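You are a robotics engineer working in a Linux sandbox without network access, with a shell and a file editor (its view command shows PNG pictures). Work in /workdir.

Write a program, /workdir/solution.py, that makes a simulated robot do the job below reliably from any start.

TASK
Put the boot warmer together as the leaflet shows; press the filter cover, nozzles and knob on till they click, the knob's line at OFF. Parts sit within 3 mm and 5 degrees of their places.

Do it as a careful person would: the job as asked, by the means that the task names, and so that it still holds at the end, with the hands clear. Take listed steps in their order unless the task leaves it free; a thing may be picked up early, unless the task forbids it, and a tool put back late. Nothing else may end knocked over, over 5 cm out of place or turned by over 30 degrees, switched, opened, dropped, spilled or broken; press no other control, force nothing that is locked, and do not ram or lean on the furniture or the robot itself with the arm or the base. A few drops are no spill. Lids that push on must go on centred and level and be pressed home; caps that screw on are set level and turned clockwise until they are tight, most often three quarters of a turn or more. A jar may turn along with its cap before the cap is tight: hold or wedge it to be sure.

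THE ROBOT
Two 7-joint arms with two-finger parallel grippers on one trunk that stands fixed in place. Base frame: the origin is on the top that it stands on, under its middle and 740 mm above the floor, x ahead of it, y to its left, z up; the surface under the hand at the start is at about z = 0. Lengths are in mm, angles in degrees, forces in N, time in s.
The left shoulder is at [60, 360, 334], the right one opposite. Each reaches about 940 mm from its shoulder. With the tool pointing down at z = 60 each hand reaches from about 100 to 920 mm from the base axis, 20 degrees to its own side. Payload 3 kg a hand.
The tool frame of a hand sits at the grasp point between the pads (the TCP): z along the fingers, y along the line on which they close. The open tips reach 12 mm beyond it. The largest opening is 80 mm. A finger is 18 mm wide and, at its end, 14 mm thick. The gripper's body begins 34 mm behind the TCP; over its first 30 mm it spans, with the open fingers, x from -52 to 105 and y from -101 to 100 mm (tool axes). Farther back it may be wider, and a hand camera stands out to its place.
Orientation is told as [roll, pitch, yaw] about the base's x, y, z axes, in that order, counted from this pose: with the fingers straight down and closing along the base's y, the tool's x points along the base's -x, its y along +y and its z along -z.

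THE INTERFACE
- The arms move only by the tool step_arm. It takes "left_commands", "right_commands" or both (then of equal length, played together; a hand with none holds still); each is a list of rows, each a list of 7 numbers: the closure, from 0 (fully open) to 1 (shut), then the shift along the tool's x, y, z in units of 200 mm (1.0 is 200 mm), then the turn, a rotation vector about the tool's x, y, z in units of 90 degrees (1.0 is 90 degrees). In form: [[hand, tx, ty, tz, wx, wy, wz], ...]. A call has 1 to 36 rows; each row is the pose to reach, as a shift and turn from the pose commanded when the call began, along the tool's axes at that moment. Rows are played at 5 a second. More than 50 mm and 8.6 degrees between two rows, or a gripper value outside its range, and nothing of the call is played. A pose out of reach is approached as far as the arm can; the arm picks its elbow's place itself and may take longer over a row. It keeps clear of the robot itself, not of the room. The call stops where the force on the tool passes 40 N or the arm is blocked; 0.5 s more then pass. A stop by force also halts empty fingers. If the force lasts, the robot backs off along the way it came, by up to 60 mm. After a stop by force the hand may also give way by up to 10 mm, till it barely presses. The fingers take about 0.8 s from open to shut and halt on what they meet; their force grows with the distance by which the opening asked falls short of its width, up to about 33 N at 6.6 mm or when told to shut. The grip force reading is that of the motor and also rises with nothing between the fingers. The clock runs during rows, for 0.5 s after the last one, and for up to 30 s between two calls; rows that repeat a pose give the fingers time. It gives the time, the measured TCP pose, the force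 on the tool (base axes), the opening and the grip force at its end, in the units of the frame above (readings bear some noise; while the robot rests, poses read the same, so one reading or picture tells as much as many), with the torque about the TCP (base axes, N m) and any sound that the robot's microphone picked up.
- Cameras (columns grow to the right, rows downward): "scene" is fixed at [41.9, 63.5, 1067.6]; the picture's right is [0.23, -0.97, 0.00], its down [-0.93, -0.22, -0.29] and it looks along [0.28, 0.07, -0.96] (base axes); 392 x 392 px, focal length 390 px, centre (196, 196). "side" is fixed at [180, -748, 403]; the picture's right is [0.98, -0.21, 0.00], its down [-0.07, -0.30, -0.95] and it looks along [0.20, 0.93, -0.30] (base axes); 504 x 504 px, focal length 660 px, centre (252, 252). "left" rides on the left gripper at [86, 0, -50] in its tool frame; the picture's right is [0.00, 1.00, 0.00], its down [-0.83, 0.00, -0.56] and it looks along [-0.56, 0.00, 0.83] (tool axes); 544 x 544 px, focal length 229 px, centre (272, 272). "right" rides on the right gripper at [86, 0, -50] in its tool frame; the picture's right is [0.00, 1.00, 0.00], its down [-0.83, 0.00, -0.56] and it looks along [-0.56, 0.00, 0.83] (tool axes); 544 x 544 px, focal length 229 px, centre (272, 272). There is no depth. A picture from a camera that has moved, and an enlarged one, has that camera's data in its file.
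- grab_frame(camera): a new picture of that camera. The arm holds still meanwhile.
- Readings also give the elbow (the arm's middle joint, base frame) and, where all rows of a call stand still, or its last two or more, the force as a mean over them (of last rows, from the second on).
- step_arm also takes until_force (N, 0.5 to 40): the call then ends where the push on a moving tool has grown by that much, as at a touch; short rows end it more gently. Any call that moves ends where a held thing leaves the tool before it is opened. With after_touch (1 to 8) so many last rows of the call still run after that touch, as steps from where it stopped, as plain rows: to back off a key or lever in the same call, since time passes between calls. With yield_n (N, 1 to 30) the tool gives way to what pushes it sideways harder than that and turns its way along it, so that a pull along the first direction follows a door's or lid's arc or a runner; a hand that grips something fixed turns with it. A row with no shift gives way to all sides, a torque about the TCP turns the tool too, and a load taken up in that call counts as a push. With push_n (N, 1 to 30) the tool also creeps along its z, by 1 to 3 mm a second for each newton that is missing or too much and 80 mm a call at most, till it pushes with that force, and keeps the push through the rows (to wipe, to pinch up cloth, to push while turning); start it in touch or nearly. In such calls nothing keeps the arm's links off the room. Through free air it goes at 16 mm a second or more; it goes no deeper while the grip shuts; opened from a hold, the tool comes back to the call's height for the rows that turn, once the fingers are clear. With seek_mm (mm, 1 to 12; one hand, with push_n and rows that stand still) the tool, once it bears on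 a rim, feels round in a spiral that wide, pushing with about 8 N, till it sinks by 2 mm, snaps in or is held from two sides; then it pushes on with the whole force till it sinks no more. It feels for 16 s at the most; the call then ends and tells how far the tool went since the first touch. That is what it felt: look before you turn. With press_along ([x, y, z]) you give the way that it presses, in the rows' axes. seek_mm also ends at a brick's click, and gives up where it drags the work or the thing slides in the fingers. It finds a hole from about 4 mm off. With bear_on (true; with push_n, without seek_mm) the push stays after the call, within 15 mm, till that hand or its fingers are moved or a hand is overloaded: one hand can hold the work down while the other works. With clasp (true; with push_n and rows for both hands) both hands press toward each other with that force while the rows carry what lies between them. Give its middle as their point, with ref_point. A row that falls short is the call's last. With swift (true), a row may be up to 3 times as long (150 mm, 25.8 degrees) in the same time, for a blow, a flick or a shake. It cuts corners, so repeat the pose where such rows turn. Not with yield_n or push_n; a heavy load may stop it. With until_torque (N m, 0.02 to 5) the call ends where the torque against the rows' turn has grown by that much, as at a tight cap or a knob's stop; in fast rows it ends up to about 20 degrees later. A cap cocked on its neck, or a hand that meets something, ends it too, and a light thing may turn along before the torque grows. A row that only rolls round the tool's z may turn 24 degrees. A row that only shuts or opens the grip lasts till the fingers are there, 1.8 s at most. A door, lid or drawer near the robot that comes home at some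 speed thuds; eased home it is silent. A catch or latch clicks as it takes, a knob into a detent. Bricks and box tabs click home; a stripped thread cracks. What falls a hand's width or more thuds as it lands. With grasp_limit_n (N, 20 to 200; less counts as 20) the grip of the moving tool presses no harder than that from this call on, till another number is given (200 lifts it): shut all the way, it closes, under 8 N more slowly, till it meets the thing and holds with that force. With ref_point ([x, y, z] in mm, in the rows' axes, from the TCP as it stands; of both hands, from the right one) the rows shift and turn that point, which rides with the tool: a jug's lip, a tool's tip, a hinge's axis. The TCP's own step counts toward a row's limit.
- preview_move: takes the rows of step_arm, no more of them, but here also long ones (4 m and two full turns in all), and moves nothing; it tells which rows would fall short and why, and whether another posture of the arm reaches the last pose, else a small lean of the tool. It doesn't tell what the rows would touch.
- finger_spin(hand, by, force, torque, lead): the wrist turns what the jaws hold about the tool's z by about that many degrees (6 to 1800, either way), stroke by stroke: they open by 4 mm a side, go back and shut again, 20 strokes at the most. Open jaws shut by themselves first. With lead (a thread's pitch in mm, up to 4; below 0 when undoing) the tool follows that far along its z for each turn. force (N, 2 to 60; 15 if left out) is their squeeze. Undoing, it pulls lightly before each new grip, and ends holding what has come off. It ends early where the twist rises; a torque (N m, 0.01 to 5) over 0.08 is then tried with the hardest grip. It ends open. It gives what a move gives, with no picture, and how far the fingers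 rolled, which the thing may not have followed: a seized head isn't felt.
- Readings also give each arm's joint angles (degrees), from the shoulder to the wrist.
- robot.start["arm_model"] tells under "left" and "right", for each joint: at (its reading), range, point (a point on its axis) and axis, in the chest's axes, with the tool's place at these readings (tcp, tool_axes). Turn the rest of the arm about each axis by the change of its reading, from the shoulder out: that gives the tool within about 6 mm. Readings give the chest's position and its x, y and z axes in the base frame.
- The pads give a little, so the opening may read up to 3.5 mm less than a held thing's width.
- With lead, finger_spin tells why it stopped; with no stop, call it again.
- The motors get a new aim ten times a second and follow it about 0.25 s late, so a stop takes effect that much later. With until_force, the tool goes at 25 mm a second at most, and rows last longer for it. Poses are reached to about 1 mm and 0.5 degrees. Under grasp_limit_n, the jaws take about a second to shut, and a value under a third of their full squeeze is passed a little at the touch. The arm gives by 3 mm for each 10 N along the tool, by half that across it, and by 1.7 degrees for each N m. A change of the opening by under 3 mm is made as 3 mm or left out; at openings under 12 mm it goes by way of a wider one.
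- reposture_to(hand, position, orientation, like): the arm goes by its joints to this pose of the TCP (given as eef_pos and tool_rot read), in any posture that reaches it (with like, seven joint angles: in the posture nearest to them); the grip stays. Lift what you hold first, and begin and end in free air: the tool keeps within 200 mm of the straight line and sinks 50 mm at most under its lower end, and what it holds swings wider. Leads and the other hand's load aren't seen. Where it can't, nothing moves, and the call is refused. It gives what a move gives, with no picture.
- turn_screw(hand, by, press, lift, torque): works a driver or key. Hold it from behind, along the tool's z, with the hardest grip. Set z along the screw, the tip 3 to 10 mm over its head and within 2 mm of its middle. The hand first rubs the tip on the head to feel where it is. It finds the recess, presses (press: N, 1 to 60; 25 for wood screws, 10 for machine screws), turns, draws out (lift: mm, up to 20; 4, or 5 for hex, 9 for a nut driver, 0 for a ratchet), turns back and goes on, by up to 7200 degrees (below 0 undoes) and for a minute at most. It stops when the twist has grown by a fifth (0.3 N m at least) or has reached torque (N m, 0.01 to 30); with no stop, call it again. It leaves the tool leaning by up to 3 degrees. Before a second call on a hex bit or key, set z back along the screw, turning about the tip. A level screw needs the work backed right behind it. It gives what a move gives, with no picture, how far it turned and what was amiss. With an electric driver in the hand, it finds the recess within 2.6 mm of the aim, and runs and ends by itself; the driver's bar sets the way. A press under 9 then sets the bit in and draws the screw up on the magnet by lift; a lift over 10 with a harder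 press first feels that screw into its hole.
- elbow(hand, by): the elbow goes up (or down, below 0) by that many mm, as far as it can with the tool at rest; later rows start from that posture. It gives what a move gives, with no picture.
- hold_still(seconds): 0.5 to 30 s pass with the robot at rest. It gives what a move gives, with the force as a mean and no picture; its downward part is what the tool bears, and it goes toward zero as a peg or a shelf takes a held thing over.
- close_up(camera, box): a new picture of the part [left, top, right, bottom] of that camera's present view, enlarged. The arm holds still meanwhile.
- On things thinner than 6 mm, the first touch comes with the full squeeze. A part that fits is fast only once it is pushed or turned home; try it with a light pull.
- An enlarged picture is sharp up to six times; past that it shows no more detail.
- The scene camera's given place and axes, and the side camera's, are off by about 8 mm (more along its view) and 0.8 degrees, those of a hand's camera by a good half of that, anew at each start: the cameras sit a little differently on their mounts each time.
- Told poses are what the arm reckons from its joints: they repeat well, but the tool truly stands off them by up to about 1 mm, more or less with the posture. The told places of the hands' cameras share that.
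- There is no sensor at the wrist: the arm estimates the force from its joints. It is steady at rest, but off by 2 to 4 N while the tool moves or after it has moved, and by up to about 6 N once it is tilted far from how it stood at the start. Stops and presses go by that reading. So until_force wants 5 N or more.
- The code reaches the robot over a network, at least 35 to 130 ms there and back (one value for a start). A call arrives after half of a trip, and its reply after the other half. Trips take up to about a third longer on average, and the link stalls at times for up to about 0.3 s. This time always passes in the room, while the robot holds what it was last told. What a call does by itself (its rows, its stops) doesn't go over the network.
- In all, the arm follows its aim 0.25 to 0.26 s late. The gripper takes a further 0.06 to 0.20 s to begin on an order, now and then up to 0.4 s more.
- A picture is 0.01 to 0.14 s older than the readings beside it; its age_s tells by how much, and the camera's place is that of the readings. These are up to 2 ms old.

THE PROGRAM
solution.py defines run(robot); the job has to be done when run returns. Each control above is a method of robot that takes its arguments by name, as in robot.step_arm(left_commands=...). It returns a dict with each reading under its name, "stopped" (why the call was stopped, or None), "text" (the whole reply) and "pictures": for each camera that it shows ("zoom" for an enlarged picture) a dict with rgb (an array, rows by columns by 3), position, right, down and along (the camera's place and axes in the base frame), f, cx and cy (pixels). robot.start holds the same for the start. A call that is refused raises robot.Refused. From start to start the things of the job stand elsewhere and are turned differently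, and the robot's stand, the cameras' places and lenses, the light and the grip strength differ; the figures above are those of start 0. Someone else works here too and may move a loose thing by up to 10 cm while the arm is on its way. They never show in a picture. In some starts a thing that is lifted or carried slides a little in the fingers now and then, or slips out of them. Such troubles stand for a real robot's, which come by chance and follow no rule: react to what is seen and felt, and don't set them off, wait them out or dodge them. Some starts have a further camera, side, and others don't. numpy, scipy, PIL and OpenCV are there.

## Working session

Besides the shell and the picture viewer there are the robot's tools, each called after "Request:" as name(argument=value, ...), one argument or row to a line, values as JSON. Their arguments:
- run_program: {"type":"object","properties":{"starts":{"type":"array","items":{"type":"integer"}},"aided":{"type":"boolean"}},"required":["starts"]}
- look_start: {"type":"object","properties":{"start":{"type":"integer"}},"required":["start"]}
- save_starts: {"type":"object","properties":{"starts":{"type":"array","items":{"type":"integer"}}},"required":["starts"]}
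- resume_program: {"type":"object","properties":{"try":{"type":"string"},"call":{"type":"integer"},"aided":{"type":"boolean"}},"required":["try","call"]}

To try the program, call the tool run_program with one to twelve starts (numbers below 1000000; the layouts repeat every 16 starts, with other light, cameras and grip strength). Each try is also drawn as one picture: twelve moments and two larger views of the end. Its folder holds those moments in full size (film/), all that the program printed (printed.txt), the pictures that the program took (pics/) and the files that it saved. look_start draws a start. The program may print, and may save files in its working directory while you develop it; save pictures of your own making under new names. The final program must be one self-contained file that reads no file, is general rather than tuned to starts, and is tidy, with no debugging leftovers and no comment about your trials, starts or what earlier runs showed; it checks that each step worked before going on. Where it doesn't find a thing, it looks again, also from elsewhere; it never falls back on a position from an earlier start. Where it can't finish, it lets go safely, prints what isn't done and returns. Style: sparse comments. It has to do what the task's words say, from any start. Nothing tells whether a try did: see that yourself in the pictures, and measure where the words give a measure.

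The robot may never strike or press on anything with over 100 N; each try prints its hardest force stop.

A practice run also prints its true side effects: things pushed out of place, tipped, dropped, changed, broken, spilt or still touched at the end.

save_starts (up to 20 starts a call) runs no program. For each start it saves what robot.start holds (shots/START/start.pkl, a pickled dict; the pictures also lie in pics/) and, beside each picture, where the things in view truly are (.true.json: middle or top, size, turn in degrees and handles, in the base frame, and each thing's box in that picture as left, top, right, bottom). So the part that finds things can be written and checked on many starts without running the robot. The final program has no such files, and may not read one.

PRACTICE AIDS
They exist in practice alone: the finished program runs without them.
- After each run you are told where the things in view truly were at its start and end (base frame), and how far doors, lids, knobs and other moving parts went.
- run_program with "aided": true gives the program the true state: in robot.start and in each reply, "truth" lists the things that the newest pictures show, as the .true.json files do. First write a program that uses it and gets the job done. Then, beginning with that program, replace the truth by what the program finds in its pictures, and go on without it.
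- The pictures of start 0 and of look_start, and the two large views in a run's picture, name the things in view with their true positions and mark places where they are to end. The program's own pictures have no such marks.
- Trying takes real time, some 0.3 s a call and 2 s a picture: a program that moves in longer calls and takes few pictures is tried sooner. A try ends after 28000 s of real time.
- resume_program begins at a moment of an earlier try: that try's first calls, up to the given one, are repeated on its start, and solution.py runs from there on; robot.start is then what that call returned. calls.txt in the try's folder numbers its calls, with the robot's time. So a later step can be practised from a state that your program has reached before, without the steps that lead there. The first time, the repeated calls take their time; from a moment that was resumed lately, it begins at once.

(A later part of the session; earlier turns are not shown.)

```bash
cd /workdir && cat src/e_vision.py
```

```text
# ---------------------------------------------------------------- pictures

# Log ratios of red and of blue to green, and log brightness, all against the table's wood; then their spreads.
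PALETTE = {"wood": [(0.0, 0.0, -0.1, 0.035, 0.045, 0.35), (-0.035, 0.07, 0.2, 0.03, 0.04, 0.17)],
           "brown": [(0.16, -0.03, -0.5, 0.045, 0.09, 0.25), (0.2, -0.13, -0.9, 0.05, 0.09, 0.3)],
           "white": [(-0.12, 0.22, 0.1, 0.04, 0.06, 0.38)],
           "dark": [(-0.175, 0.325, -0.8, 0.035, 0.04, 0.5), (-0.07, 0.18, -1.5, 0.08, 0.11, 0.45)],
           "orange": [(0.43, -0.46, -0.55, 0.09, 0.2, 0.45)], "red": [(0.7, 0.13, -0.35, 0.24, 0.14, 0.55)],
           "blue": [(-0.64, 0.84, -0.45, 0.13, 0.13, 0.6)], "teal": [(-0.85, 0.27, -0.35, 0.2, 0.09, 0.6)],
           "yellow": [(0.1, -0.75, -0.1, 0.07, 0.3, 0.4)]}
LABEL = {name: number for number, name in enumerate([*PALETTE, "hidden"])}


class Camera:
    def __init__(self, mount=None):
        self.mount = mount          # its told pose in the tool's frame
        self.error = np.zeros(6)    # how it truly sits: a shift in mm and a turn in degrees
        self.wood = np.array([0.19, -0.29, 4.8])


def nudge(offset):
    return pose(offset[:3], Rotation.from_rotvec(offset[3:], degrees=True).as_matrix())


def told_pose(picture):
    axes = np.array([picture["right"], picture["down"], picture["along"]]).T
    return pose(picture["position"], Rotation.from_matrix(axes).as_matrix())


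def sample(image, pixels):
    grid = (pixels - 0.5).astype(np.float32).reshape(len(pixels), -1, 2)
    values = cv2.remap(image, grid, None, cv2.INTER_LINEAR, borderMode=cv2.BORDER_REPLICATE)
    return values.reshape(pixels.shape[:-1] + image.shape[2:])


class View:
    """A picture, with the camera that took it and the robot's own solids and spheres as they stood."""

    def __init__(self, picture, camera, hand=(), arms=np.zeros((0, 4))):
        self.rgb, self.camera, self.hand, self.arms = np.float32(picture["rgb"]), camera, hand, arms
        self.told, self.f = told_pose(picture), picture["f"]
        self.centre = np.array([picture["cx"], picture["cy"]])
        self.size = np.array(self.rgb.shape[1::-1])

    @property
    def T(self):
        return self.told @ nudge(self.camera.error)

    def project(self, points):
        T = self.T
        p = (points - T[:3, 3]) @ T[:3, :3]
        return self.centre + self.f * p[..., :2] / np.maximum(p[..., 2:], 1.0)

    def rays(self, pixels):
        T = self.T
        return (pixels - self.centre) / self.f @ T[:3, :2].T + T[:3, 2]

    def coarse_rays(self):
        axes = [(np.arange(n // 4) + 0.5) * n / (n // 4) for n in self.size]
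        return self.rays(np.stack(np.meshgrid(*axes), -1))

    def behind_robot(self, rays):
        eye = self.T[:3, 3]
        near = np.linalg.norm(self.arms[:, :3] - eye, axis=1) < self.arms[:, 3] + 10
        centres, radii = self.arms[~near, :3] - eye, self.arms[~near, 3]
        along = unit(rays) @ centres.T
        hidden = ((along > 0) & ((centres ** 2).sum(1) - along ** 2 < radii ** 2)).any(-1)
        return hidden | covered(eye, rays, self.hand, 1.5)

    def shows(self, points, solids, margin=4.0):
        """Which of the points are in the picture, with neither the robot nor the solids before them."""
        eye, pixels = self.T[:3, 3], self.project(points)
        inside = ((pixels > margin) & (pixels < self.size - margin)).all(-1) & ((points - eye) @ self.T[:3, 2] > 15)
        return inside & ~covered(eye, points - eye, [*solids, *self.hand], 1.5, 1.0)

    def logs(self):
        return np.log(self.rgb + 10)

    def tones(self):
        r, g, b = np.moveaxis(np.log(cv2.GaussianBlur(self.rgb, (0, 0), 0.7) + 3), -1, 0)
        return np.stack([r - g, b - g, (r + g + b) / 3], -1)

    def balance(self):
        """Learns from this picture how its camera shows the table."""
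        tones = self.tones[::3, ::3].reshape(-1, 3)
        tones = tones[(abs(tones[:, :2] - (0.19, -0.3)) < 0.19).all(1)]
        warmth = tones[:, 0] - tones[:, 1]
        near = warmth > 0.3
        if near.sum() > self.size.prod() / 150:
            near &= warmth >= np.percentile(warmth[near], 60)
            for _ in range(3):
                self.camera.wood = np.median(tones[near], 0)
                near = np.linalg.norm(tones[:, :2] - self.camera.wood[:2], axis=1) < 0.08
        return self

    def shares(self):
        """How well each pixel fits each colour of the palette, as shares of 1."""
        tones = self.tones - np.float32(self.camera.wood)
        fits = [sum((1 + (((tones - shade[:3]) / shade[3:]) ** 2).sum(-1) / 8) ** -5.5 / shade[3:].prod() ** 0.5
                    for shade in np.float32(shades)) for shades in PALETTE.values()]
        return np.array(fits) / np.sum(fits, 0)

    def enlarged(self, mask):
        return cv2.resize(np.float32(mask), tuple(map(int, self.size))) > 0.3

    def labels(self):
        return np.uint8(np.where(self.enlarged(self.behind_robot(self.coarse_rays())), LABEL["hidden"], self.shares.argmax(0)))


def covered(eye, rays, solids, grow=0.0, within=np.inf):
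    hit = np.zeros(rays.shape[:-1], bool)
    for solid in solids:
        hit |= solid.entry(eye, rays, grow) < within
    return hit


def solids_of(things, *but):
    return [solid for thing in things if thing not in but for solid in thing.solids]


# ---------------------------------------------------------------- fitting shapes to edges

class Edges:
    """Points on a thing's edges in its own frame, and how clearly a view shows an edge along the line across each."""

    def __init__(self, view, T, points, normals, reach):
        self.view, self.points, self.normals = view, points, normals
        self.pixels = view.project(place(T, points))
        self.scale = view.f / ((place(T, points) - view.T[:3, 3]) @ view.T[:3, 2])
        span = np.clip(reach * self.scale.mean(), 2, 250)
        self.step = np.clip(span / 20, 0.45, 3)
        self.offsets = self.step * np.arange(-int(span / self.step) - 4, int(span / self.step) + 5)

    def rise(self, image, blur=2.0):
        """By how much the image steps up along each line."""
        lines = self.pixels[:, None] + self.offsets[:, None] * self.normals[:, None]
        aside = max(1.2, self.step) * self.normals[:, None, ::-1] * (1, -1)
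        values = np.mean([sample(image, lines + side * aside) for side in (-1, 0, 1)], 0)
        return 2.5 * blur * gaussian_filter1d(values, blur, axis=1, order=1, mode="nearest")

    def rate(self, clarity):
        """Takes the clearest place on each line for the edge."""
        self.clarity = clarity
        values = clarity * (1 - 0.3 * (self.offsets / self.offsets[-1]) ** 2)
        rows, best = np.arange(len(values)), values[:, 1:-1].argmax(1) + 1
        a, b, c = (values[rows, best + k] for k in (-1, 0, 1))
        self.shifts = self.offsets[best] + self.step * np.clip(0.5 * (a - c) / np.minimum(a - 2 * b + c, -1e-9), -1, 1)
        self.found = (b >= a) & (b >= c) & (b > 0.15)
        return self

    def moved(self, T):
        """How far along its line each point lies, in pixels, with the thing at T."""
        return ((self.view.project(place(T, self.points)) - self.pixels) * self.normals).sum(1)

    def misses(self, T, slack):
        """How far the points lie off the edges found, in units of the slack (mm) and the picture's own blur."""
        return ((self.moved(T) - self.shifts) / np.hypot(slack * self.scale, 0.35))[self.found]

    def support(self, moved):
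        columns = np.clip(np.int32((moved - self.offsets[0]) / self.step + 0.5), 0, len(self.offsets) - 1)
        return self.clarity[np.arange(len(self.points)), columns].sum(-1)


def outline(view, pieces, T, count):
    """Points spread along the outline of the convex pieces, and its outward normals in the picture."""
    hulls, points, normals = [], [], []
    for piece in pieces:
        pixels = view.project(place(T, piece))
        order = cv2.convexHull(np.float32(pixels), clockwise=False, returnPoints=False).ravel()
        hulls.append(np.float32(pixels[order]))
        sides = np.roll(pixels[order], -1, 0) - pixels[order]
        lengths = np.r_[0, np.linalg.norm(sides, axis=1).cumsum()]
        spacing = max(lengths[-1] / count, 2.0) if len(hulls) == 1 else spacing
        side, part = np.divmod(np.interp(np.arange(spacing / 2, lengths[-1], spacing), lengths, np.arange(len(lengths))), 1)
        side = side.astype(int)
        start, end = piece[order][side], np.roll(piece[order], -1, 0)[side]
        points.append(start + part[:, None] * (end - start))
        normals.append(unit(sides[side][:, ::-1] * (1, -1)))
    owner = np.repeat(np.arange(len(pieces)), [len(p) for p in points])
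    points, normals = np.vstack(points), np.vstack(normals)
    beyond = view.project(place(T, points)) + 1.5 * normals
    free = np.array([all(k == own or cv2.pointPolygonTest(hull, tuple(pixel), False) < 0 for k, hull in enumerate(hulls))
                     for own, pixel in zip(owner, beyond)], bool)
    return points[free], normals[free]


def outline_edges(view, thing, solids, reach):
    """Looks within reach (mm) of the thing's expected outline for edges, most of all where its colour ends."""
    T, kind = thing.T, thing.kind
    points, normals = outline(view, kind.pieces, T, 140 if kind.size.max() > 90 else 70)
    keep = view.shows(place(T, points), solids)
    if keep.any():
        edges = Edges(view, T, points[keep], normals[keep], reach)
        contrast = np.linalg.norm(edges.rise(view.logs), axis=2)
        fading = -edges.rise(view.shares[LABEL[kind.colour]], max(3.0, 0.8 * edges.scale.mean() / edges.step))
        yield edges.rate(contrast / (contrast + 0.15) * (0.4 + 0.6 * np.clip(1.5 * fading, -0.4, 1)))


def mark_edges(view, thing, solids, reach):
    """Looks within reach (mm) for the rims and bands that the thing shows inside its outline."""
    T = thing.T
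    for colour, points, ways, faces in thing.kind.marks:
        facing = (unit(view.T[:3, 3] - place(T, points)) * (faces @ T[:3, :3].T)).sum(1) > 0.04
        keep = facing & view.shows(place(T, points), solids)
        if keep.any():
            pixels, inward, onward = (view.project(place(T, points + 0.1 * way))[keep] for way in (0, ways, np.cross(faces, ways)))
            normals = unit((onward - pixels)[:, ::-1] * (1, -1))
            edges = Edges(view, T, points[keep], normals * np.sign(((inward - pixels) * normals).sum(1))[:, None], reach)
            rise = edges.rise(view.shares[LABEL[colour]] if colour else view.logs.mean(2)).clip(0)
            yield edges.rate(rise / (rise + 0.2))


def all_edges(view, thing, solids, reach):
    return [*outline_edges(view, thing, solids, reach), *mark_edges(view, thing, solids, reach)]


def search(thing, edges, move, leeway):
    """The offsets at which the edges together show most clearly."""
    slopes = []
    for step in 1e-3 * np.diag(leeway):
        move(step)
        slopes.append([e.moved(thing.T) / 1e-3 for e in edges])
    random, best = np.random.default_rng(0), np.zeros((1, len(leeway)))
    for count, spread in ((5000, 0.6), (1500, 0.12), (1000, 0.04)):
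        trials = np.vstack([best, best[random.integers(len(best), size=count)] + random.normal(0, spread, (count, len(leeway)))])
        support = sum(e.support(trials @ np.array(slope)) for e, slope in zip(edges, zip(*slopes)))
        best = trials[np.argsort(-support / (1 + 0.05 * (trials ** 2).sum(1)))[:25]]
    return best[0] * leeway


def adjust(thing, measure, move, leeway, reaches, before=0.0):
    """Fits the offsets that `move` applies to the edges that `measure` finds, in ever narrower searches.

    Returns the share of the edge points that agree, and how many were sought."""
    leeway, offsets = np.array(leeway, float), np.zeros(len(leeway))
    move(offsets)
    for stage, reach in enumerate(reaches):
        edges, slack = measure(reach), max(reach / 4, 0.2)
        if not edges:
            return 0.0, 0

        def misses(offsets):
            move(offsets)
            return np.concatenate([e.misses(thing.T, slack) for e in edges])

        if stage == 0 and len(leeway) < 6:
            offsets = search(thing, edges, move, leeway)
        else:
            now = misses(offsets)
            slopes = np.array([misses(offsets + step) - now for step in 1e-3 * np.diag(leeway)]).T / 1e-3
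            step, pull = np.zeros(len(leeway)), 9.0
            for _ in range(8):
                weighted = slopes.T / (1 + (now + slopes @ step) ** 2)
                step = -np.linalg.solve(weighted @ slopes + pull * np.eye(len(step)),
                                        weighted @ now + pull * (before + offsets) / leeway)
            offsets = offsets + step * leeway
        move(offsets)
    sought = sum(len(e.points) for e in edges)
    return sum((abs(e.misses(thing.T, 0.22)) < 2.2).sum() for e in edges) / sought, sought


def slider(thing):
    """Moves the thing by offsets in x, y, its turn about z, and z."""
    start, middle = thing.T, thing.middle

    def move(offsets):
        x, y, spin, z = np.r_[offsets, 0, 0][:4]
        thing.T = pose(middle + (x, y, z), turn(Z, spin)) @ shifted(start, -middle)
    return move


def in_views(find, views, thing, things):
    solids = solids_of(things, thing)
    return lambda reach: [edges for view in views for edges in find(view, thing, solids, reach)]


def settle(thing, views, things, reach=8.0):
    """Fits the place of a resting thing to its edges."""
    leeway = [0.7 * reach, 0.7 * reach, 8][:2 if thing.kind.round and abs(thing.T[2, 2]) > 0.9 else 3]
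    return adjust(thing, in_views(all_edges, views, thing, things), slider(thing), leeway, (1.5 * reach, 2, 1.2, 0.8))


def settle_base(base, views, things, leeway=(5, 5, 1.5)):
    """Fits the base's place to its own edges and to those of the parts on it."""
    seats = [(t.kind, np.linalg.inv(base.T) @ t.T) for t in things if t.fitted]
    others = [t for t in things if not t.fitted and t.kind is not BASE]

    def measure(reach):
        riders = [Thing(kind, base.T @ seat) for kind, seat in seats]
        found = in_views(all_edges, views, base, others + riders)(reach)
        for rider, (_, seat) in zip(riders, seats):
            for edges in in_views(all_edges, views, rider, [base, *others, *riders])(reach):
                edges.points = place(seat, edges.points)
                found.append(edges)
        return found

    return adjust(base, measure, slider(base), leeway, (2.5 * leeway[0], 1.5, 1, 0.7))


def settle_held(part, tool, gap, view, things):
    """Fits how the part sits between the pads: they let it slide in their plane and turn about their line."""
    grip, fits = np.linalg.inv(tool) @ part.T, []
    squash = np.diag([1, gap / part.kind.size[0] if part.kind.soft else 1, 1, 1])

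    def move(offsets):
        part.T = tool @ squash @ nudge(np.r_[offsets[:3], 0, offsets[3], 0]) @ grip

    for leeway, handicap in (((1.5, 1.2, 1.2, 0.5), 0), ((6, 1.2, 6, 7), 0.1)):
        share, _ = adjust(part, in_views(all_edges, [view], part, things), move, leeway, (2.5 * leeway[0], 2, 1.2, 0.8))
        fits.append((share - handicap, tool @ np.linalg.inv(tool @ squash) @ part.T))
    share, part.T = max(fits, key=lambda fit: fit[0])
    return share


def knob_line(knob, view):
    """Turns the knob's frame so that its y runs along the white line on its top; False if none shows."""
    steps = np.arange(-13.5, 13.6, 0.15)
    top = np.stack(np.meshgrid(steps, steps, KNOB.height), -1)[:, :, 0]
    inside = (np.hypot(top[..., 0], top[..., 1]) < 13.5) & view.shows(place(knob.T, top), [])
    if inside.mean() < 0.4:
        return False
    red = np.float32(sample(view.tones[..., 0], view.project(place(knob.T, top))))
    red[~inside] = np.median(red[inside])
    pale = cv2.morphologyEx(red, cv2.MORPH_BLACKHAT, cv2.getStructuringElement(cv2.MORPH_ELLIPSE, (35, 35))) * inside
    _, patches = cv2.connectedComponents(np.uint8(pale > 0.55 * pale.max()))
    line = top[patches == patches.flat[pale.argmax()]][:, :2]
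    if pale.max() < 0.12 or len(line) < 300:
        return False
    spreads, axes = np.linalg.eigh(np.cov(line.T))
    way = axes[:, 1] * np.sign(axes[:, 1] @ line.mean(0))
    if spreads[1] < 5 * spreads[0] or way @ unit(line.mean(0)) < 0.93:
        return False
    knob.T = knob.T @ pose(R=turn(Z, np.degrees(np.arctan2(way[1], way[0])) - 90))
    return True


def ring_end_down(tube, view):
    """Turns a lying tube's frame so that its foot is the end with the teal ring."""
    over = pose(tube.kind.height * Z, turn(X, 180))

    def teal(T):
        points = place(T, np.array([ring(16, z) for z in np.arange(22.0, 33)]))
        facing = ((points - place(T, (0, 0, 27))) * (view.T[:3, 3] - points)).sum(-1) > 0
        return (sample(view.shares[LABEL["teal"]], view.project(points)) * facing).sum()

    tube.T = max(tube.T, tube.T @ over, key=teal)


def calibrate(base, views):
    """Fits the base's place together with how the cameras of the views sit on their mounts."""
    cameras = list(dict.fromkeys(view.camera for view in views))

    def stage(measure, reaches, T, errors):
        base.T = T
        slide = slider(base)

        def move(offsets):
            slide(offsets[:3])
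            for camera, error in zip(cameras, errors + offsets[3:].reshape(-1, 6)):
                camera.error = error

        leeway = np.array([30, 30, 5] + [5, 5, 8, 0.5, 0.5, 0.5] * len(cameras))
        share = adjust(base, in_views(measure, views, base, []), move, leeway, reaches, np.r_[0, 0, 0, errors.ravel()])[0]
        return share, base.T, np.array([camera.error for camera in cameras])

    _, T, errors = stage(outline_edges, (30, 18, 10, 5, 3, 3), base.T, np.array([camera.error for camera in cameras]))
    flips = [stage(mark_edges, (3, 2, 1.5), T @ pose(R=turn(Z, flip)), errors) for flip in (0, 180)]
    return stage(mark_edges, (1.5, 1, 1, 1), *max(flips, key=lambda fit: fit[0])[1:])[0]


# ---------------------------------------------------------------- finding things

CELL = 4.0
GRID = np.stack(np.meshgrid(np.arange(-40, 740, CELL), np.arange(-800, 1100, CELL), 0.0), -1)[:, :, 0]


def cells(points):
    return (points[..., :2] - GRID[0, 0, :2]) / CELL


def footprint(points, shape=GRID.shape[:2]):
    mask = np.zeros(shape, np.uint8)
    return cv2.fillConvexPoly(mask, cv2.convexHull(np.int32(np.round(16 * points))), 1, shift=4)


def grown(mask, by):
    size = 2 * round(abs(by) / CELL) + 1
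    disc = cv2.getStructuringElement(cv2.MORPH_ELLIPSE, (size, size))
    return (cv2.dilate if by > 0 else cv2.erode)(np.uint8(mask), disc) > 0


def mean_over(image, mask):
    return cv2.filter2D(np.float32(image), -1, np.float32(mask) / max(mask.sum(), 1), borderType=cv2.BORDER_CONSTANT)


class Chart:
    """What a set of views says about the space over the table, leaving out what known things account for."""

    def __init__(self, views, fixtures=()):
        self.views, self.labels = views, [view.labels.copy() for view in views]
        self.rays = [view.coarse_rays() for view in views]
        self.things = []
        self.wood = (self.layers(0.0) == LABEL["wood"]).any(0)
        patches = cv2.findNonZero(np.uint8(grown(grown(self.wood, -12), 12)))
        self.table = footprint(patches[:, 0]) > 0 if patches is not None else self.wood
        self.ground = self.wood | ~self.table
        for view, rays, labels in zip(views, self.rays, self.labels):
            eye = view.T[:3, 3]
            spots = cells(eye - rays * eye[2] / np.minimum(rays[..., 2:], -1e-3))
            floor = view.enlarged(sample(np.float32(self.table), np.clip(spots, -1, 1e4) + 0.5) < 0.5)
            labels[floor & (labels == LABEL["white"])] = LABEL["hidden"]
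        fixtures = [solid for solid in fixtures if solid is not TABLE]
        self.account_for(fixtures, PALETTE.keys() - {"wood"})
        for solid in fixtures:
            self.ground |= solid.distance(GRID + 60 * Z) < 25

    def layers(self, z):
        """The label that each view shows for each cell at this height."""
        layers = []
        for view, labels in zip(self.views, self.labels):
            T = view.T
            lens = np.array([[view.f, 0, view.centre[0] - 0.5], [0, view.f, view.centre[1] - 0.5], [0, 0, 1]])
            plane = lens @ T[:3, :3].T @ np.array([CELL * X, CELL * Y, GRID[0, 0] + z * Z - T[:3, 3]]).T
            layer = cv2.warpPerspective(labels, plane, GRID.shape[1::-1], borderValue=LABEL["hidden"],
                                        flags=cv2.INTER_NEAREST | cv2.WARP_INVERSE_MAP)
            rows, columns = np.ogrid[:len(layer), :layer.shape[1]]
            layer[plane[2, 0] * columns + plane[2, 1] * rows < 20 - plane[2, 2]] = LABEL["hidden"]
            layers.append(layer)
        return np.array(layers)

    def account_for(self, solids, colours):
        for view, rays, labels in zip(self.views, self.rays, self.labels):
            mask = view.enlarged(covered(view.T[:3, 3], rays, solids, 2.0))
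            labels[mask & np.isin(labels, [LABEL[colour] for colour in colours])] = LABEL["hidden"]

    def add(self, thing):
        self.things.append(thing)
        self.account_for(thing.solids, {LEAFLET: PALETTE, BOARD: []}.get(thing.kind, [thing.kind.colour]))
        self.ground |= grown(footprint(cells(place(thing.T, np.vstack(thing.kind.pieces)))), 8)

    def votes(self, colour, z):
        """From 1 where all views show the colour at this height, to -1 where all see through to the table."""
        worth = np.zeros(len(LABEL), np.float32)
        worth[[LABEL["wood"], LABEL["brown"]]] = -1
        worth[LABEL[colour]] = 1
        layers = self.layers(z)
        return worth[layers].sum(0) / np.maximum((layers != LABEL["hidden"]).sum(0), 0.4 * len(layers))

    def floors(self, kind):
        on_board = np.zeros_like(self.wood)
        for board in [thing for thing in self.things if thing.kind is BOARD and kind in KIT]:
            on_board = board.solids[0].distance(GRID + 8 * Z) < 1
            yield BOARD.height, on_board
        yield 0.0, self.table & ~on_board

    def candidates(self, kind, stances, bias):
        """The poses, each a stance shifted over the table or the peg board, that fit the views best."""
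        votes, found = functools.lru_cache(None)(lambda z: self.votes(kind.colour, z)), []
        for stance in stances:
            solid, points = kind.solids[0].at(stance), place(stance, np.vstack(kind.pieces))
            top = kind.height if kind is LEAFLET else 2 * solid.centre[2]
            half = int(abs(points[:, :2]).max() / CELL) + 5
            steps = np.arange(-half, half + 1) * CELL
            patch = np.stack(np.meshgrid(steps, steps, 0.0), -1)[:, :, 0]
            heights = np.round(top * np.array([0.3, 0.7] if top < 70 else [0.12, 0.37, 0.62, 0.87]))
            foot = footprint(points[:, :2] / CELL + half, patch.shape[:2]) > 0
            around = mean_over(self.ground, grown(foot, 12) & ~grown(foot, 4)) - 1 + bias
            if kind not in KIT:
                around += 0.3 - mean_over(self.wood, foot & ~grown(foot, -12))
            for floor, allowed in self.floors(kind):
                inside = [mean_over(votes(z + floor), solid.distance(patch + z * Z) < -2) for z in heights]
                score = np.where(allowed, np.mean(inside, 0) + around, -1)
                for _ in range(3):
                    cell = np.unravel_index(score.argmax(), score.shape)
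                    found.append((score[cell], shifted(stance, GRID[cell] + floor * Z)))
                    cv2.circle(score, tuple(map(int, cell[::-1])), 7, -1, -1)
        return sorted(found, key=lambda entry: -entry[0])

    def find(self, kind, stances, least, bias=0.0):
        """Adds the thing of this kind that shows best where there is room for it; None if there is none."""
        solids = solids_of(self.things)
        for score, T in self.candidates(kind, stances, bias):
            if score < least:
                return None
            if room(place(T[None], kind.shell), solids)[0] > -7:
                thing = Thing(kind, T)
                thing.score = score
                thing.fit = settle(thing, self.views, self.things, 7 if kind in KIT else 14)
                self.add(thing)
                return thing

    def clutter(self):
        """Boxes round whatever else hides the table."""
        holes = grown(grown(~self.ground, 4), -4)
        count, patches, boxes, _ = cv2.connectedComponentsWithStats(np.uint8(grown(grown(holes, -8), 8)))
        heights = np.zeros(GRID.shape[:2])
        for z in np.arange(12.0, 289, 12):
            heights[(heights == z - 12) & ~(self.layers(z) == LABEL["wood"]).any(0)] = z
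        return [Solid(GRID[y, x] - (2, 2, 0), GRID[y + h - 1, x + w - 1] + (2, 2, 6 + np.percentile(heights[patches == k], 97)))
                for k, (x, y, w, h, _) in enumerate(boxes) if k]


def stances(kind, yaws, R=np.eye(3)):
    return [kind.resting(turn(Z, yaw) @ R) for yaw in yaws]


def usual_stances(kind):
    if kind is LEAFLET:
        return [pose(R=turn(Z, yaw)) for yaw in range(-120, -59, 3)]
    upright = stances(kind, (0,) if kind.round else range(0, 90 if kind is BOARD else 180, 6 if kind is BASE else 15))
    return upright + stances(kind, range(0, 180, 9), turn(Y, 90)) if kind in TUBES else upright
```

```bash
cd /workdir && cat src/a_geometry.py src/b_arm.py src/c_things.py src/f_robot.py
```

```text
"""Assembles the boot warmer in the leaflet's order, with both arms and their hand cameras."""
import functools
import itertools

import cv2
import numpy as np
from scipy.ndimage import gaussian_filter1d
from scipy.sparse.csgraph import dijkstra
from scipy.spatial.transform import Rotation

X, Y, Z = np.eye(3)
TOOL_DOWN = np.diag([-1.0, 1.0, -1.0])
HANDS = ("left", "right")


# ---------------------------------------------------------------- geometry

def unit(v):
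    v = np.asarray(v, float)
    return v / np.maximum(np.linalg.norm(v, axis=-1, keepdims=True), 1e-9)


def turn(axis, degrees):
    return Rotation.from_rotvec(np.multiply.outer(degrees, axis), degrees=True).as_matrix()


def pose(p=(0, 0, 0), R=np.eye(3)):
    T = np.eye(4)
    T[:3, :3], T[:3, 3] = R, p
    return T


def shifted(T, by):
    T = T.copy()
    T[..., :3, 3] += by
    return T


def place(T, points):
    return np.asarray(points, float) @ np.swapaxes(T[..., :3, :3], -1, -2) + T[..., None, :3, 3]


def gap_between(A, B):
    angle = Rotation.from_matrix(A[:3, :3].T @ B[:3, :3]).magnitude()
    return np.linalg.norm(A[:3, 3] - B[:3, 3]), np.degrees(angle)


def ring(r, z, n=36):
    a = np.arange(n) * 2 * np.pi / n
    return np.stack([r * np.cos(a), r * np.sin(a), np.full(n, float(z))], 1)


def corners(low, high):
    return np.array(list(itertools.product(*zip(low, high))), float)


def skin(low, high, spacing):
    """Points over the surface of a box."""
    axes = [np.linspace(a, b, max(2, int(np.ceil((b - a) / spacing)) + 1)) for a, b in zip(low, high)]
    grid = np.stack(np.meshgrid(*axes), -1).reshape(-1, 3)
    return grid[((grid == low) | (grid == high)).any(1)]


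class Solid:
    """A box, or a cylinder along its own z."""

    def __init__(self, low, high, round_=False, T=np.eye(4)):
        self.low, self.high, self.round = np.array(low, float), np.array(high, float), round_
        self.T, self.half = T, (self.high - self.low) / 2
        self.R = T[:3, :3]
        self.centre = T[:3, 3] + self.R @ (self.low + self.half)
        self.reach = np.linalg.norm(self.half)

    def at(self, T):
        return Solid(self.low, self.high, self.round, T @ self.T)

    def distance(self, points):
        p = (points - self.centre) @ self.R
        if self.round:
            d = np.stack([np.hypot(p[..., 0], p[..., 1]) - self.half[0], abs(p[..., 2]) - self.half[2]], -1)
        else:
            d = abs(p) - self.half
        return np.linalg.norm(np.maximum(d, 0), axis=-1) + np.minimum(d.max(-1), 0)

    def entry(self, eye, rays, grow=0.0):
        """At which multiple of each ray from the eye the solid begins; infinite where it is missed."""
        o, d = (eye - self.centre) @ self.R, rays @ self.R
        d = np.where(abs(d) < 1e-9, 1e-9, d)
        half = self.half + grow
        t = np.stack([(-half - o) / d, (half - o) / d])
        enter, leave = t.min(0).max(-1), t.max(0).min(-1)
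        if self.round:
            a, b = d[..., 0] ** 2 + d[..., 1] ** 2, d[..., :2] @ o[:2]
            root = np.sqrt(np.maximum(b * b - a * (o[:2] @ o[:2] - half[0] ** 2), 0))
            enter, leave = np.maximum(enter, (-b - root) / a), np.minimum(leave, (-b + root) / a)
        return np.where((enter < leave) & (leave > 0), enter, np.inf)


def cylinder(r, z0, z1, x=0.0, y=0.0):
    return Solid((x - r, y - r, z0), (x + r, y + r, z1), True)


# ---------------------------------------------------------------- the arms' shape and kinematics

PALM = [Solid((-23, -101, -62), (23, 101, -33)), Solid((-32, -104, -104), (32, 104, -62)),
        Solid((-53, -24, -82), (-25, 24, -41)), Solid((72, -15, -83), (110, 15, -46)),
        Solid((30, -7, -110), (80, 7, -68)), Solid((-45, -100, -158), (45, 90, -104))]
PALM_POINTS = np.vstack([skin(s.low, s.high, 14 if s.high[2] > -50 else 22) for s in PALM])


def fingers(gap):
    sections = [(-6, 12, 0, 14, 9), (-16, -6, 6, 20, 10), (-34, -16, 11, 26, 11)]
    return [Solid((-w, min(s * (gap / 2 + a), s * (gap / 2 + b)), z0), (w, max(s * (gap / 2 + a), s * (gap / 2 + b)), z1))
            for z0, z1, a, b, w in sections for s in (-1, 1)]


def finger_points(gap):
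    return np.vstack([skin(s.low, s.high, 9.5) for s in fingers(gap)])


class Chain:
    """Kinematics of one arm, for whole batches of postures, and spheres that cover its links."""

    def __init__(self, model, chest):
        self.rest = np.array(model["at"], float)
        self.low, self.high = np.array(model["range"], float).T
        self.points = place(chest, model["point"])
        self.axes = unit(np.array(model["axis"]) @ chest[:3, :3].T)
        tool = Rotation.from_matrix(np.array(model["tool_axes"]).T).as_matrix()
        self.tool = chest @ pose(model["tcp"], tool)
        self.shoulder = self.points[0]
        cross = np.cross(np.eye(3), self.axes[:, None])
        self.skew, self.skew2 = cross, cross @ cross
        self.cover_links()

    def cover_links(self):
        shoulder, upper, elbow, wrist, flange = self.points[[0, 2, 3, 4, 6]]
        a2, a4, a6 = self.axes[[1, 3, 5]]
        up = unit(upper - shoulder)
        fore = self.axes[4] * np.sign(self.axes[4] @ (wrist - elbow))
        down = self.tool[:3, 2]
        neck = flange - down * ((flange - wrist) @ down)
        rods = [(0, shoulder - 200 * Z, shoulder, 60, 5), (1, shoulder - 72 * a2, shoulder + 72 * a2, 60, 4),
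                (1, shoulder - 70 * Z - 35 * a2, shoulder - 70 * Z - 35 * a2, 62, 1),
                (2, shoulder + 70 * up + 35 * a2, shoulder + 260 * up, 62, 5),
                (3, elbow - 55 * a4, elbow + 55 * a4, 60, 3), (3, upper - 50 * up, elbow, 58, 3),
                (4, elbow, wrist - 300 * fore, 60, 3), (5, wrist - 280 * fore, wrist - 215 * fore, 60, 3),
                (5, wrist - 170 * fore + 55 * a6, wrist - 50 * fore + 85 * a6, 40, 5),
                (5, wrist + 5 * a6, wrist + 82 * a6, 52, 3), (6, wrist, neck, 54, 3),
                (6, neck - 35 * down, neck + 62 * down, 50, 4)]
        self.link = np.concatenate([[rod[0]] * rod[4] for rod in rods])
        self.balls = np.vstack([np.linspace(a, b, n) for _, a, b, _, n in rods])
        self.radii = np.concatenate([[float(rod[3])] * rod[4] for rod in rods])
        hand = [(0, y, z, 40) for y in (-72, -25, 25, 72) for z in (-68, -122)]
        hand += [(91, 0, -64, 26), (55, 0, -85, 20), (-38, 0, -62, 30), (0, -42, -10, 28), (0, 42, -10, 28)]
        hand = np.array(hand, float)
        self.link = np.concatenate([self.link, [7] * len(hand)])
        self.balls = np.vstack([self.balls, place(self.tool, hand[:, :3])])
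        self.radii = np.concatenate([self.radii, hand[:, 3]])

    def motions(self, q):
        """How each link has moved from rest: [..., 8, 4, 4]."""
        angle = np.radians(q - self.rest)[..., None, None]
        R = np.eye(3) + np.sin(angle) * self.skew + (1 - np.cos(angle)) * self.skew2
        step = np.zeros(R.shape[:-2] + (4, 4))
        step[..., :3, :3], step[..., 3, 3] = R, 1
        step[..., :3, 3] = self.points - (R @ self.points[..., None])[..., 0]
        out = [np.broadcast_to(np.eye(4), step.shape[:-3] + (4, 4))]
        for j in range(7):
            out.append(out[-1] @ step[..., j, :, :])
        return np.stack(out, -3)

    def forward(self, q):
        return self.motions(q)[..., 7, :, :] @ self.tool

    def spheres(self, q):
        M = self.motions(q)[..., self.link, :, :]
        return (M[..., :3, :3] @ self.balls[..., None])[..., 0] + M[..., :3, 3]

    def solve(self, T, q, rounds=40, margin=3.0):
        """Moves the postures q [n, 7] by the least that brings the tool to T; also tells which arrived."""
        q, T = np.array(q, float), np.broadcast_to(T, (len(q), 4, 4))
        arrived, busy = np.zeros(len(q), bool), np.arange(len(q))
        for _ in range(rounds):
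            M = self.motions(q[busy])
            now = M[:, 7] @ self.tool
            spin = Rotation.from_matrix(T[busy, :3, :3] @ now[:, :3, :3].transpose(0, 2, 1)).as_rotvec()
            error = np.hstack([(T[busy, :3, 3] - now[:, :3, 3]) / 300, spin])
            done = np.linalg.norm(error, axis=1) < 1e-3
            arrived[busy[done]] = True
            busy, M, now, error = busy[~done], M[~done, :7], now[~done], error[~done]
            if not len(busy):
                break
            axes = (M[..., :3, :3] @ self.axes[..., None])[..., 0]
            points = (M[..., :3, :3] @ self.points[..., None])[..., 0] + M[..., :3, 3]
            Jt = np.concatenate([np.cross(axes, now[:, None, :3, 3] - points) / 300, axes], -1)
            stuck = (q[busy] <= self.low + margin) | (q[busy] >= self.high - margin)
            Jt = Jt * np.where(stuck, 0.3, 1.0)[..., None]
            step = Jt @ np.linalg.solve(Jt.transpose(0, 2, 1) @ Jt + 2e-3 * np.eye(6), error[..., None])
            step = np.degrees(step[..., 0]) * np.where(stuck, 0.3, 1.0)
            step /= np.maximum(abs(step).max(1, keepdims=True) / 25, 1)
            q[busy] = np.clip(q[busy] + step, self.low + margin, self.high - margin)
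        return q, arrived


# ---------------------------------------------------------------- the things on the table

class Kind:
    """The shape of a sort of thing. Its frame has the origin under its middle and z up, as it is fitted."""

    def __init__(self, name, colour, pieces, solids, grips=(), spins=1, soft=False, marks=()):
        self.name, self.colour, self.solids, self.soft = name, colour, solids, soft
        self.pieces = pieces    # convex sets of points that together give its outline
        self.grips = grips      # where the pads may take it: a height on its axis, and how far the tips pass that
        self.spins = spins      # how many turns about z fit its place equally well
        self.marks = marks      # edges on it: a colour (None for light), points, ways into that colour, and normals
        points = np.vstack(pieces)
        self.size = points.max(0) - points.min(0)
        self.height = self.size[2]
        self.middle = (points.max(0) + points.min(0)) / 2
        self.round = solids[0].round
        self.shell = np.vstack([np.vstack([ring(s.half[0], z, 10) for z in np.linspace(0, self.height, 3 + int(self.height / 20))])
                                if s.round else skin(s.low, s.high, 20) for s in solids[:1]])

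    def resting(self, R):
        """The pose in which it lies on z = 0 over the origin, turned by R."""
        points = np.vstack(self.pieces) @ R.T
        middle = R @ self.middle
        return pose((-middle[0], -middle[1], -points[:, 2].min()), R)


def turned(name, colour, *profiles, **more):
    pieces = [np.vstack([ring(r, z, 48) for r, z in profile]) for profile in profiles]
    points = np.vstack(pieces)
    return Kind(name, colour, pieces, [cylinder(points[:, 0].max(), 0, points[:, 2].max())], **more)


def tube(name, colour, h):
    out = ring(1, 0, 96)
    up = 0 * out + Z
    marks = [(None, 13.6 * out + h * Z, out, up), (None, 13.6 * out, out, -up),
             ("teal", 16 * out[::2] + 25 * Z, up[::2], out[::2]), ("teal", 16 * out[::2] + 29 * Z, -up[::2], out[::2])]
    return turned(name, colour, [(14.5, 0), (16, 1.5), (16, h - 1.5), (14.5, h)], spins=24, marks=marks,
                  grips=((h - 19, 9), (h - 12, 4), (h / 2, 9), (h / 2, 4)))


def base_rims():
    points, ways = [], []
    circles = [(xy, r, z) for xy in SOCKETS for r, z in ((-20.9, 86), (16.4, 84.4))]
    for xy, r, z in circles + [(WELL, 23.1, 75.5), (WELL, -25.9, 75.5), (SHAFT, -2.3, 73.3)]:
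        way = ring(1, 0, 48 if abs(r) > 5 else 16)
        points.append(abs(r) * way + (*xy, z))
        ways.append(np.sign(r) * way)
    for xy, (a, b, sign), side in itertools.product(SLOTS, ((20.7, 9.7, 1), (24.4, 13.4, -1)), (-1, 1)):
        for way, middle, along, count in ((Y, b * Y, 0.85 * a * X, 14), (X, a * X, 0.7 * b * Y, 7)):
            points.append((*xy, 78) + side * middle + np.linspace(-along, along, count))
            ways.append(np.tile(sign * side * way, (count, 1)))
    return None, np.vstack(points), np.vstack(ways), 0 * np.vstack(ways) + Z


FILTER = turned("air filter", "blue", [(21.5, 0), (22.5, 1), (22.5, 23), (21.5, 24)],
                grips=((20, 4.5), (12, 8)), spins=24, soft=True)
COVER = turned("filter cover", "white", [(29.5, 0), (29.5, 28)], grips=((18, 9), (22, 5)), spins=24)
KNOB = turned("timer knob", "red", [(15, 0), (15, 18.5), (13.5, 20)], grips=((14, 9), (16, 5), (10, 7)))
NOZZLE = turned("nozzle", "teal", [(20, 0), (20, 14)],
                [(20, 14), (22, 17), (22, 28), (17.5, 38), (15, 40), (0.5, 42)],
                grips=((22.5, 9), (24.5, 4.5)), spins=24)
LONG_TUBE, SHORT_TUBE = tube("long tube", "dark", 160), tube("short tube", "white", 100)
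CARTRIDGE = Kind("charcoal cartridge", "orange", [corners((-20, -9, 0), (20, 9, 42))],
                 [Solid((-20, -9, 0), (20, 9, 42))], grips=((32, 9), (37, 5), (21, 5)), spins=2)
TUBES = (LONG_TUBE, SHORT_TUBE)
KIT = {FILTER: 1, COVER: 1, CARTRIDGE: 2, KNOB: 1, LONG_TUBE: 2, SHORT_TUBE: 2, NOZZLE: 4}

DECK = 60.0
SOCKETS = [(x, 42.0) for x in (-135.0, -45.0, 45.0, 135.0)]
SLOTS = [(-72.0, -40.0), (72.0, -40.0)]
WELL, SHAFT = (0.0, -40.0), (132.0, -40.0)
BASE = Kind("warmer base", "dark",
            [np.vstack([ring(r, z, 16) + (x, y, 0) for x in (-160, 160) for y in (-75, 75) for r, z in ((1, 0), (5, 3), (5, 57), (4, 59), (2, 60))])]
            + [np.vstack([ring(21, z) + (*xy, 0) for z in (DECK, 86)]) for xy in SOCKETS],
            [Solid((-165, -80, 0), (165, 80, DECK)), cylinder(26, DECK, 76, *WELL), cylinder(3, DECK, 74, *SHAFT)]
            + [cylinder(21, DECK, 86, *xy) for xy in SOCKETS]
            + [Solid((x - 24.5, y - 13.5, DECK), (x + 24.5, y + 13.5, 78)) for x, y in SLOTS], marks=[base_rims()])
COLLAR = turned("socket", "dark", [(21, 0), (21, 26)], grips=((14, 9),))
BOARD = Kind("peg board", "brown", [corners((-62.5, -62.5, 0), (62.5, 62.5, 16))],
             [Solid((-62.5, -62.5, 0), (62.5, 62.5, 16))]
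             + [cylinder(12, 16, 36, x, y) for x in (-35, 35) for y in (-35, 35)])
LEAN = pose(R=turn(X, -28))
LEAFLET = Kind("leaflet", "white", [place(LEAN, corners((-210, 0, 0), (210, 1, 300)))],
               [Solid((-210, 0, 0), (210, 60, 300), T=LEAN)])

TABLE = Solid((-400, -1500, -100), (1200, 1500, 0))
FIXTURES = [TABLE, Solid((735, -1500, 0), (900, 1500, 1500)), cylinder(46, 0, 105),
            Solid((-100, -30, 90), (62, 30, 135)), Solid((-250, -25, 135), (22, 25, 1100))]
UNSEEN = [Solid((-60, -1500, 0), (735, 1500, 180)), Solid((420, -1500, 0), (735, 1500, 285))]


class Thing:
    def __init__(self, kind, T):
        self.kind, self.T, self.fitted = kind, T, False

    @property
    def solids(self):
        return [s.at(self.T) for s in self.kind.solids]

    @property
    def middle(self):
        return place(self.T, self.kind.middle)[0]

    @property
    def upright(self):
        return self.T[2, 2] > 0.9


class Step:
    """One part of the leaflet: where it goes on the base, and how far it slides to get there."""

    def __init__(self, kind, xy, z, depth, clicks=False):
        self.kind, self.seat, self.depth, self.clicks = kind, pose((*xy, z)), depth, clicks
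        self.part = None


def leaflet_steps():
    tubes = [LONG_TUBE, LONG_TUBE, SHORT_TUBE, SHORT_TUBE]
    return ([Step(FILTER, WELL, 62, 14), Step(COVER, WELL, 62, 24, True)]
            + [Step(CARTRIDGE, xy, 62, 16) for xy in SLOTS] + [Step(KNOB, SHAFT, 63, 11, True)]
            + [Step(kind, xy, 62, 24) for kind, xy in zip(tubes, SOCKETS)]
            + [Step(NOZZLE, xy, 48 + kind.height, 14, True) for kind, xy in zip(tubes[::-1], SOCKETS[::-1])])


# ---------------------------------------------------------------- the robot's controls

class Trouble(Exception):
    """A step did not go as planned."""


class Arms:
    def __init__(self, robot):
        self.robot, self.reading = robot, dict(robot.start)
        self.plan = Planner(robot.start)
        self.closure = dict.fromkeys(HANDS, 0.0)
        pictures = robot.start["pictures"]
        self.cameras = {hand: Camera(np.linalg.inv(self.tool(hand)) @ told_pose(pictures[hand])) for hand in HANDS}
        self.cameras["scene"] = Camera()
        self.full = {hand: pictures[hand] for hand in HANDS}
        self.held = self.holder = self.grip = None      # the part in a hand, that hand, and its pose in the tool's frame
        self.sounds = ""

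    def call(self, control, **arguments):
        try:
            reply = getattr(self.robot, control)(**arguments)
        except self.robot.Refused as refusal:
            raise Trouble(f"{control} was refused: {refusal}") from None
        self.reading.update(reply)
        self.sounds += str(reply.get("heard") or "")
        for hand in HANDS:
            self.plan.q[hand] = np.array(self.reading[hand + "_joint angles"], float)
        if self.held:
            self.held.T = self.tool(self.holder) @ self.grip
        return reply

    def hold(self, hand, part):
        """Notes that the part, as it now stands, goes with the hand."""
        self.held, self.holder, self.grip = part, hand, np.linalg.inv(self.tool(hand)) @ part.T

    def tool(self, hand):
        R = Rotation.from_euler("xyz", self.reading[hand + "_tool_rot"], degrees=True).as_matrix()
        return pose(self.reading[hand + "_eef_pos"], R @ TOOL_DOWN)

    def gap(self, hand):
        return self.reading[hand + "_finger_gap"]

    def rows(self, hand, goal, stride=30.0, rest=0):
        T = self.tool(hand)
        shift = (goal[:3, 3] - T[:3, 3]) @ T[:3, :3]
        spin = Rotation.from_matrix(T[:3, :3].T @ goal[:3, :3]).as_rotvec(degrees=True)
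        count = int(np.clip(np.ceil(max(np.linalg.norm(shift) / stride, np.linalg.norm(spin) / 6)), 1, 36 - rest))
        parts = np.minimum(np.arange(1, count + rest + 1) / count, 1)
        return {hand + "_commands": [[self.closure[hand], *map(float, np.r_[shift / 200, spin / 90] * k)] for k in parts]}

    def glide(self, hand, goal, stride=30.0, rest=0, **options):
        """Moves the tool along a straight line."""
        return self.call("step_arm", **self.rows(hand, goal, stride, rest), **options)

    def go(self, hand, goal, stride=30.0, rest=2, **options):
        """A glide that has to arrive."""
        reply = self.glide(hand, goal, stride, rest, **options)
        distance, angle = gap_between(self.tool(hand), goal)
        if reply["stopped"] or distance > 4 or angle > 3:
            raise Trouble(f"the {hand} hand did not arrive: {reply['stopped'] or 'it fell short'}")

    def jaws(self, hand, gap, **options):
        self.closure[hand] = float(np.clip(1 - gap / 80, 0, 1))
        return self.glide(hand, self.tool(hand), rest=2, **options)

    def swing(self, hand, q, T):
        orientation = Rotation.from_matrix(T[:3, :3] @ TOOL_DOWN).as_euler("xyz", degrees=True)
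        reply = self.call("reposture_to", hand=hand, position=T[:3, 3].tolist(), orientation=orientation.tolist(),
                          like=q.tolist())
        if reply["stopped"]:
            raise Trouble(f"the {hand} arm was stopped on its way: {reply['stopped']}")

    def astray(self, hand, q):
        chain = self.plan.chains[hand]
        return np.linalg.norm((chain.spheres(self.plan.q[hand]) - chain.spheres(q))[chain.link > 2], axis=1).max() > 25

    def travel(self, hand, goal):
        """Takes the arm through free air to the posture."""
        chain = self.plan.chains[hand]
        load = place(self.grip, self.held.kind.shell) if self.held else None
        for _ in range(4):
            route = self.plan.route(hand, goal, self.gap(hand), self.held, load)
            if route is None:
                break
            stops = [q for a, b in zip([self.plan.q[hand], *route], route)
                     for q in np.linspace(a, b, 2 + int(abs(a - b).max() / 35))[1:]]
            for q in stops:
                self.swing(hand, q, chain.forward(q))
                if self.astray(hand, q):
                    break
            else:
                return
        raise Trouble(f"no clear way for the {hand} arm")

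    def park(self, hand):
        if self.astray(hand, PARKED[hand]):
            self.travel(hand, PARKED[hand])

    def screens(self, hand):
        own = [solid.at(self.tool(hand)) for solid in fingers(self.gap(hand)) + PALM[:2]] if hand in HANDS else []
        balls = [(ball, radius) for h, chain in self.plan.chains.items()
                 for ball, radius, link in zip(chain.spheres(self.plan.q[h]), chain.radii, chain.link)
                 if h != hand or link < 6]
        return own, np.array([(*ball, radius) for ball, radius in balls])

    def picture(self, hand, points=None, margin=6.0):
        """A picture of the hand's camera; with points, an enlarged one of the part that shows them."""
        camera, screens = self.cameras[hand], self.screens(hand)
        if points is None:
            return View(self.call("grab_frame", camera=hand)["pictures"][hand], camera, *screens).balance()
        whole = View(self.full[hand], camera, *screens)
        whole.told = self.tool(hand) @ camera.mount
        pixels = np.clip(whole.project(points), 0, whole.size)
        low, high = pixels.min(0), pixels.max(0)
        half = np.clip((high - low).max() / 2 + margin, whole.size.min() / 12, whole.size.min() / 2)
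        middle = np.clip((low + high) / 2, half, whole.size - half)
        box = np.r_[middle - half, middle + half].tolist()
        return View(self.call("close_up", camera=hand, box=box)["pictures"]["zoom"], camera, *screens)

    def aim(self, hand, eye, target, spins):
        """Brings the hand's camera to the eye point or near it, facing the target; False if it can't."""
        mount, shoulder = self.cameras[hand].mount, self.plan.chains[hand].shoulder
        gaze = mount[:3, :3] @ turn(X, 15) @ Z
        own = unit(Y - gaze * gaze[1])
        inward = unit((shoulder - eye) * (1, 1, 0)) * np.sign(np.linalg.norm((shoulder - eye)[:2]) - 400)
        poses, handicaps = [], []
        for shift, (rank, spin) in itertools.product((0, 60, 130, 200), enumerate(spins)):
            at = eye + shift * inward
            ahead, across = unit(target - at), turn(Z, spin) @ Y
            across = unit(across - ahead * (across @ ahead))
            R = np.array([across, np.cross(ahead, across), ahead]).T @ np.array([own, np.cross(gaze, own), gaze])
            poses.append(pose(at - R @ mount[:3, 3], R))
            handicaps.append(shift / 15 + 0.4 * rank)
        q = self.plan.reach(hand, np.array(poses), handicaps)
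        if q is not None:
            self.park(other_hand(hand))
            self.travel(hand, q)
            self.call("hold_still", seconds=0.5)
        return q is not None
```

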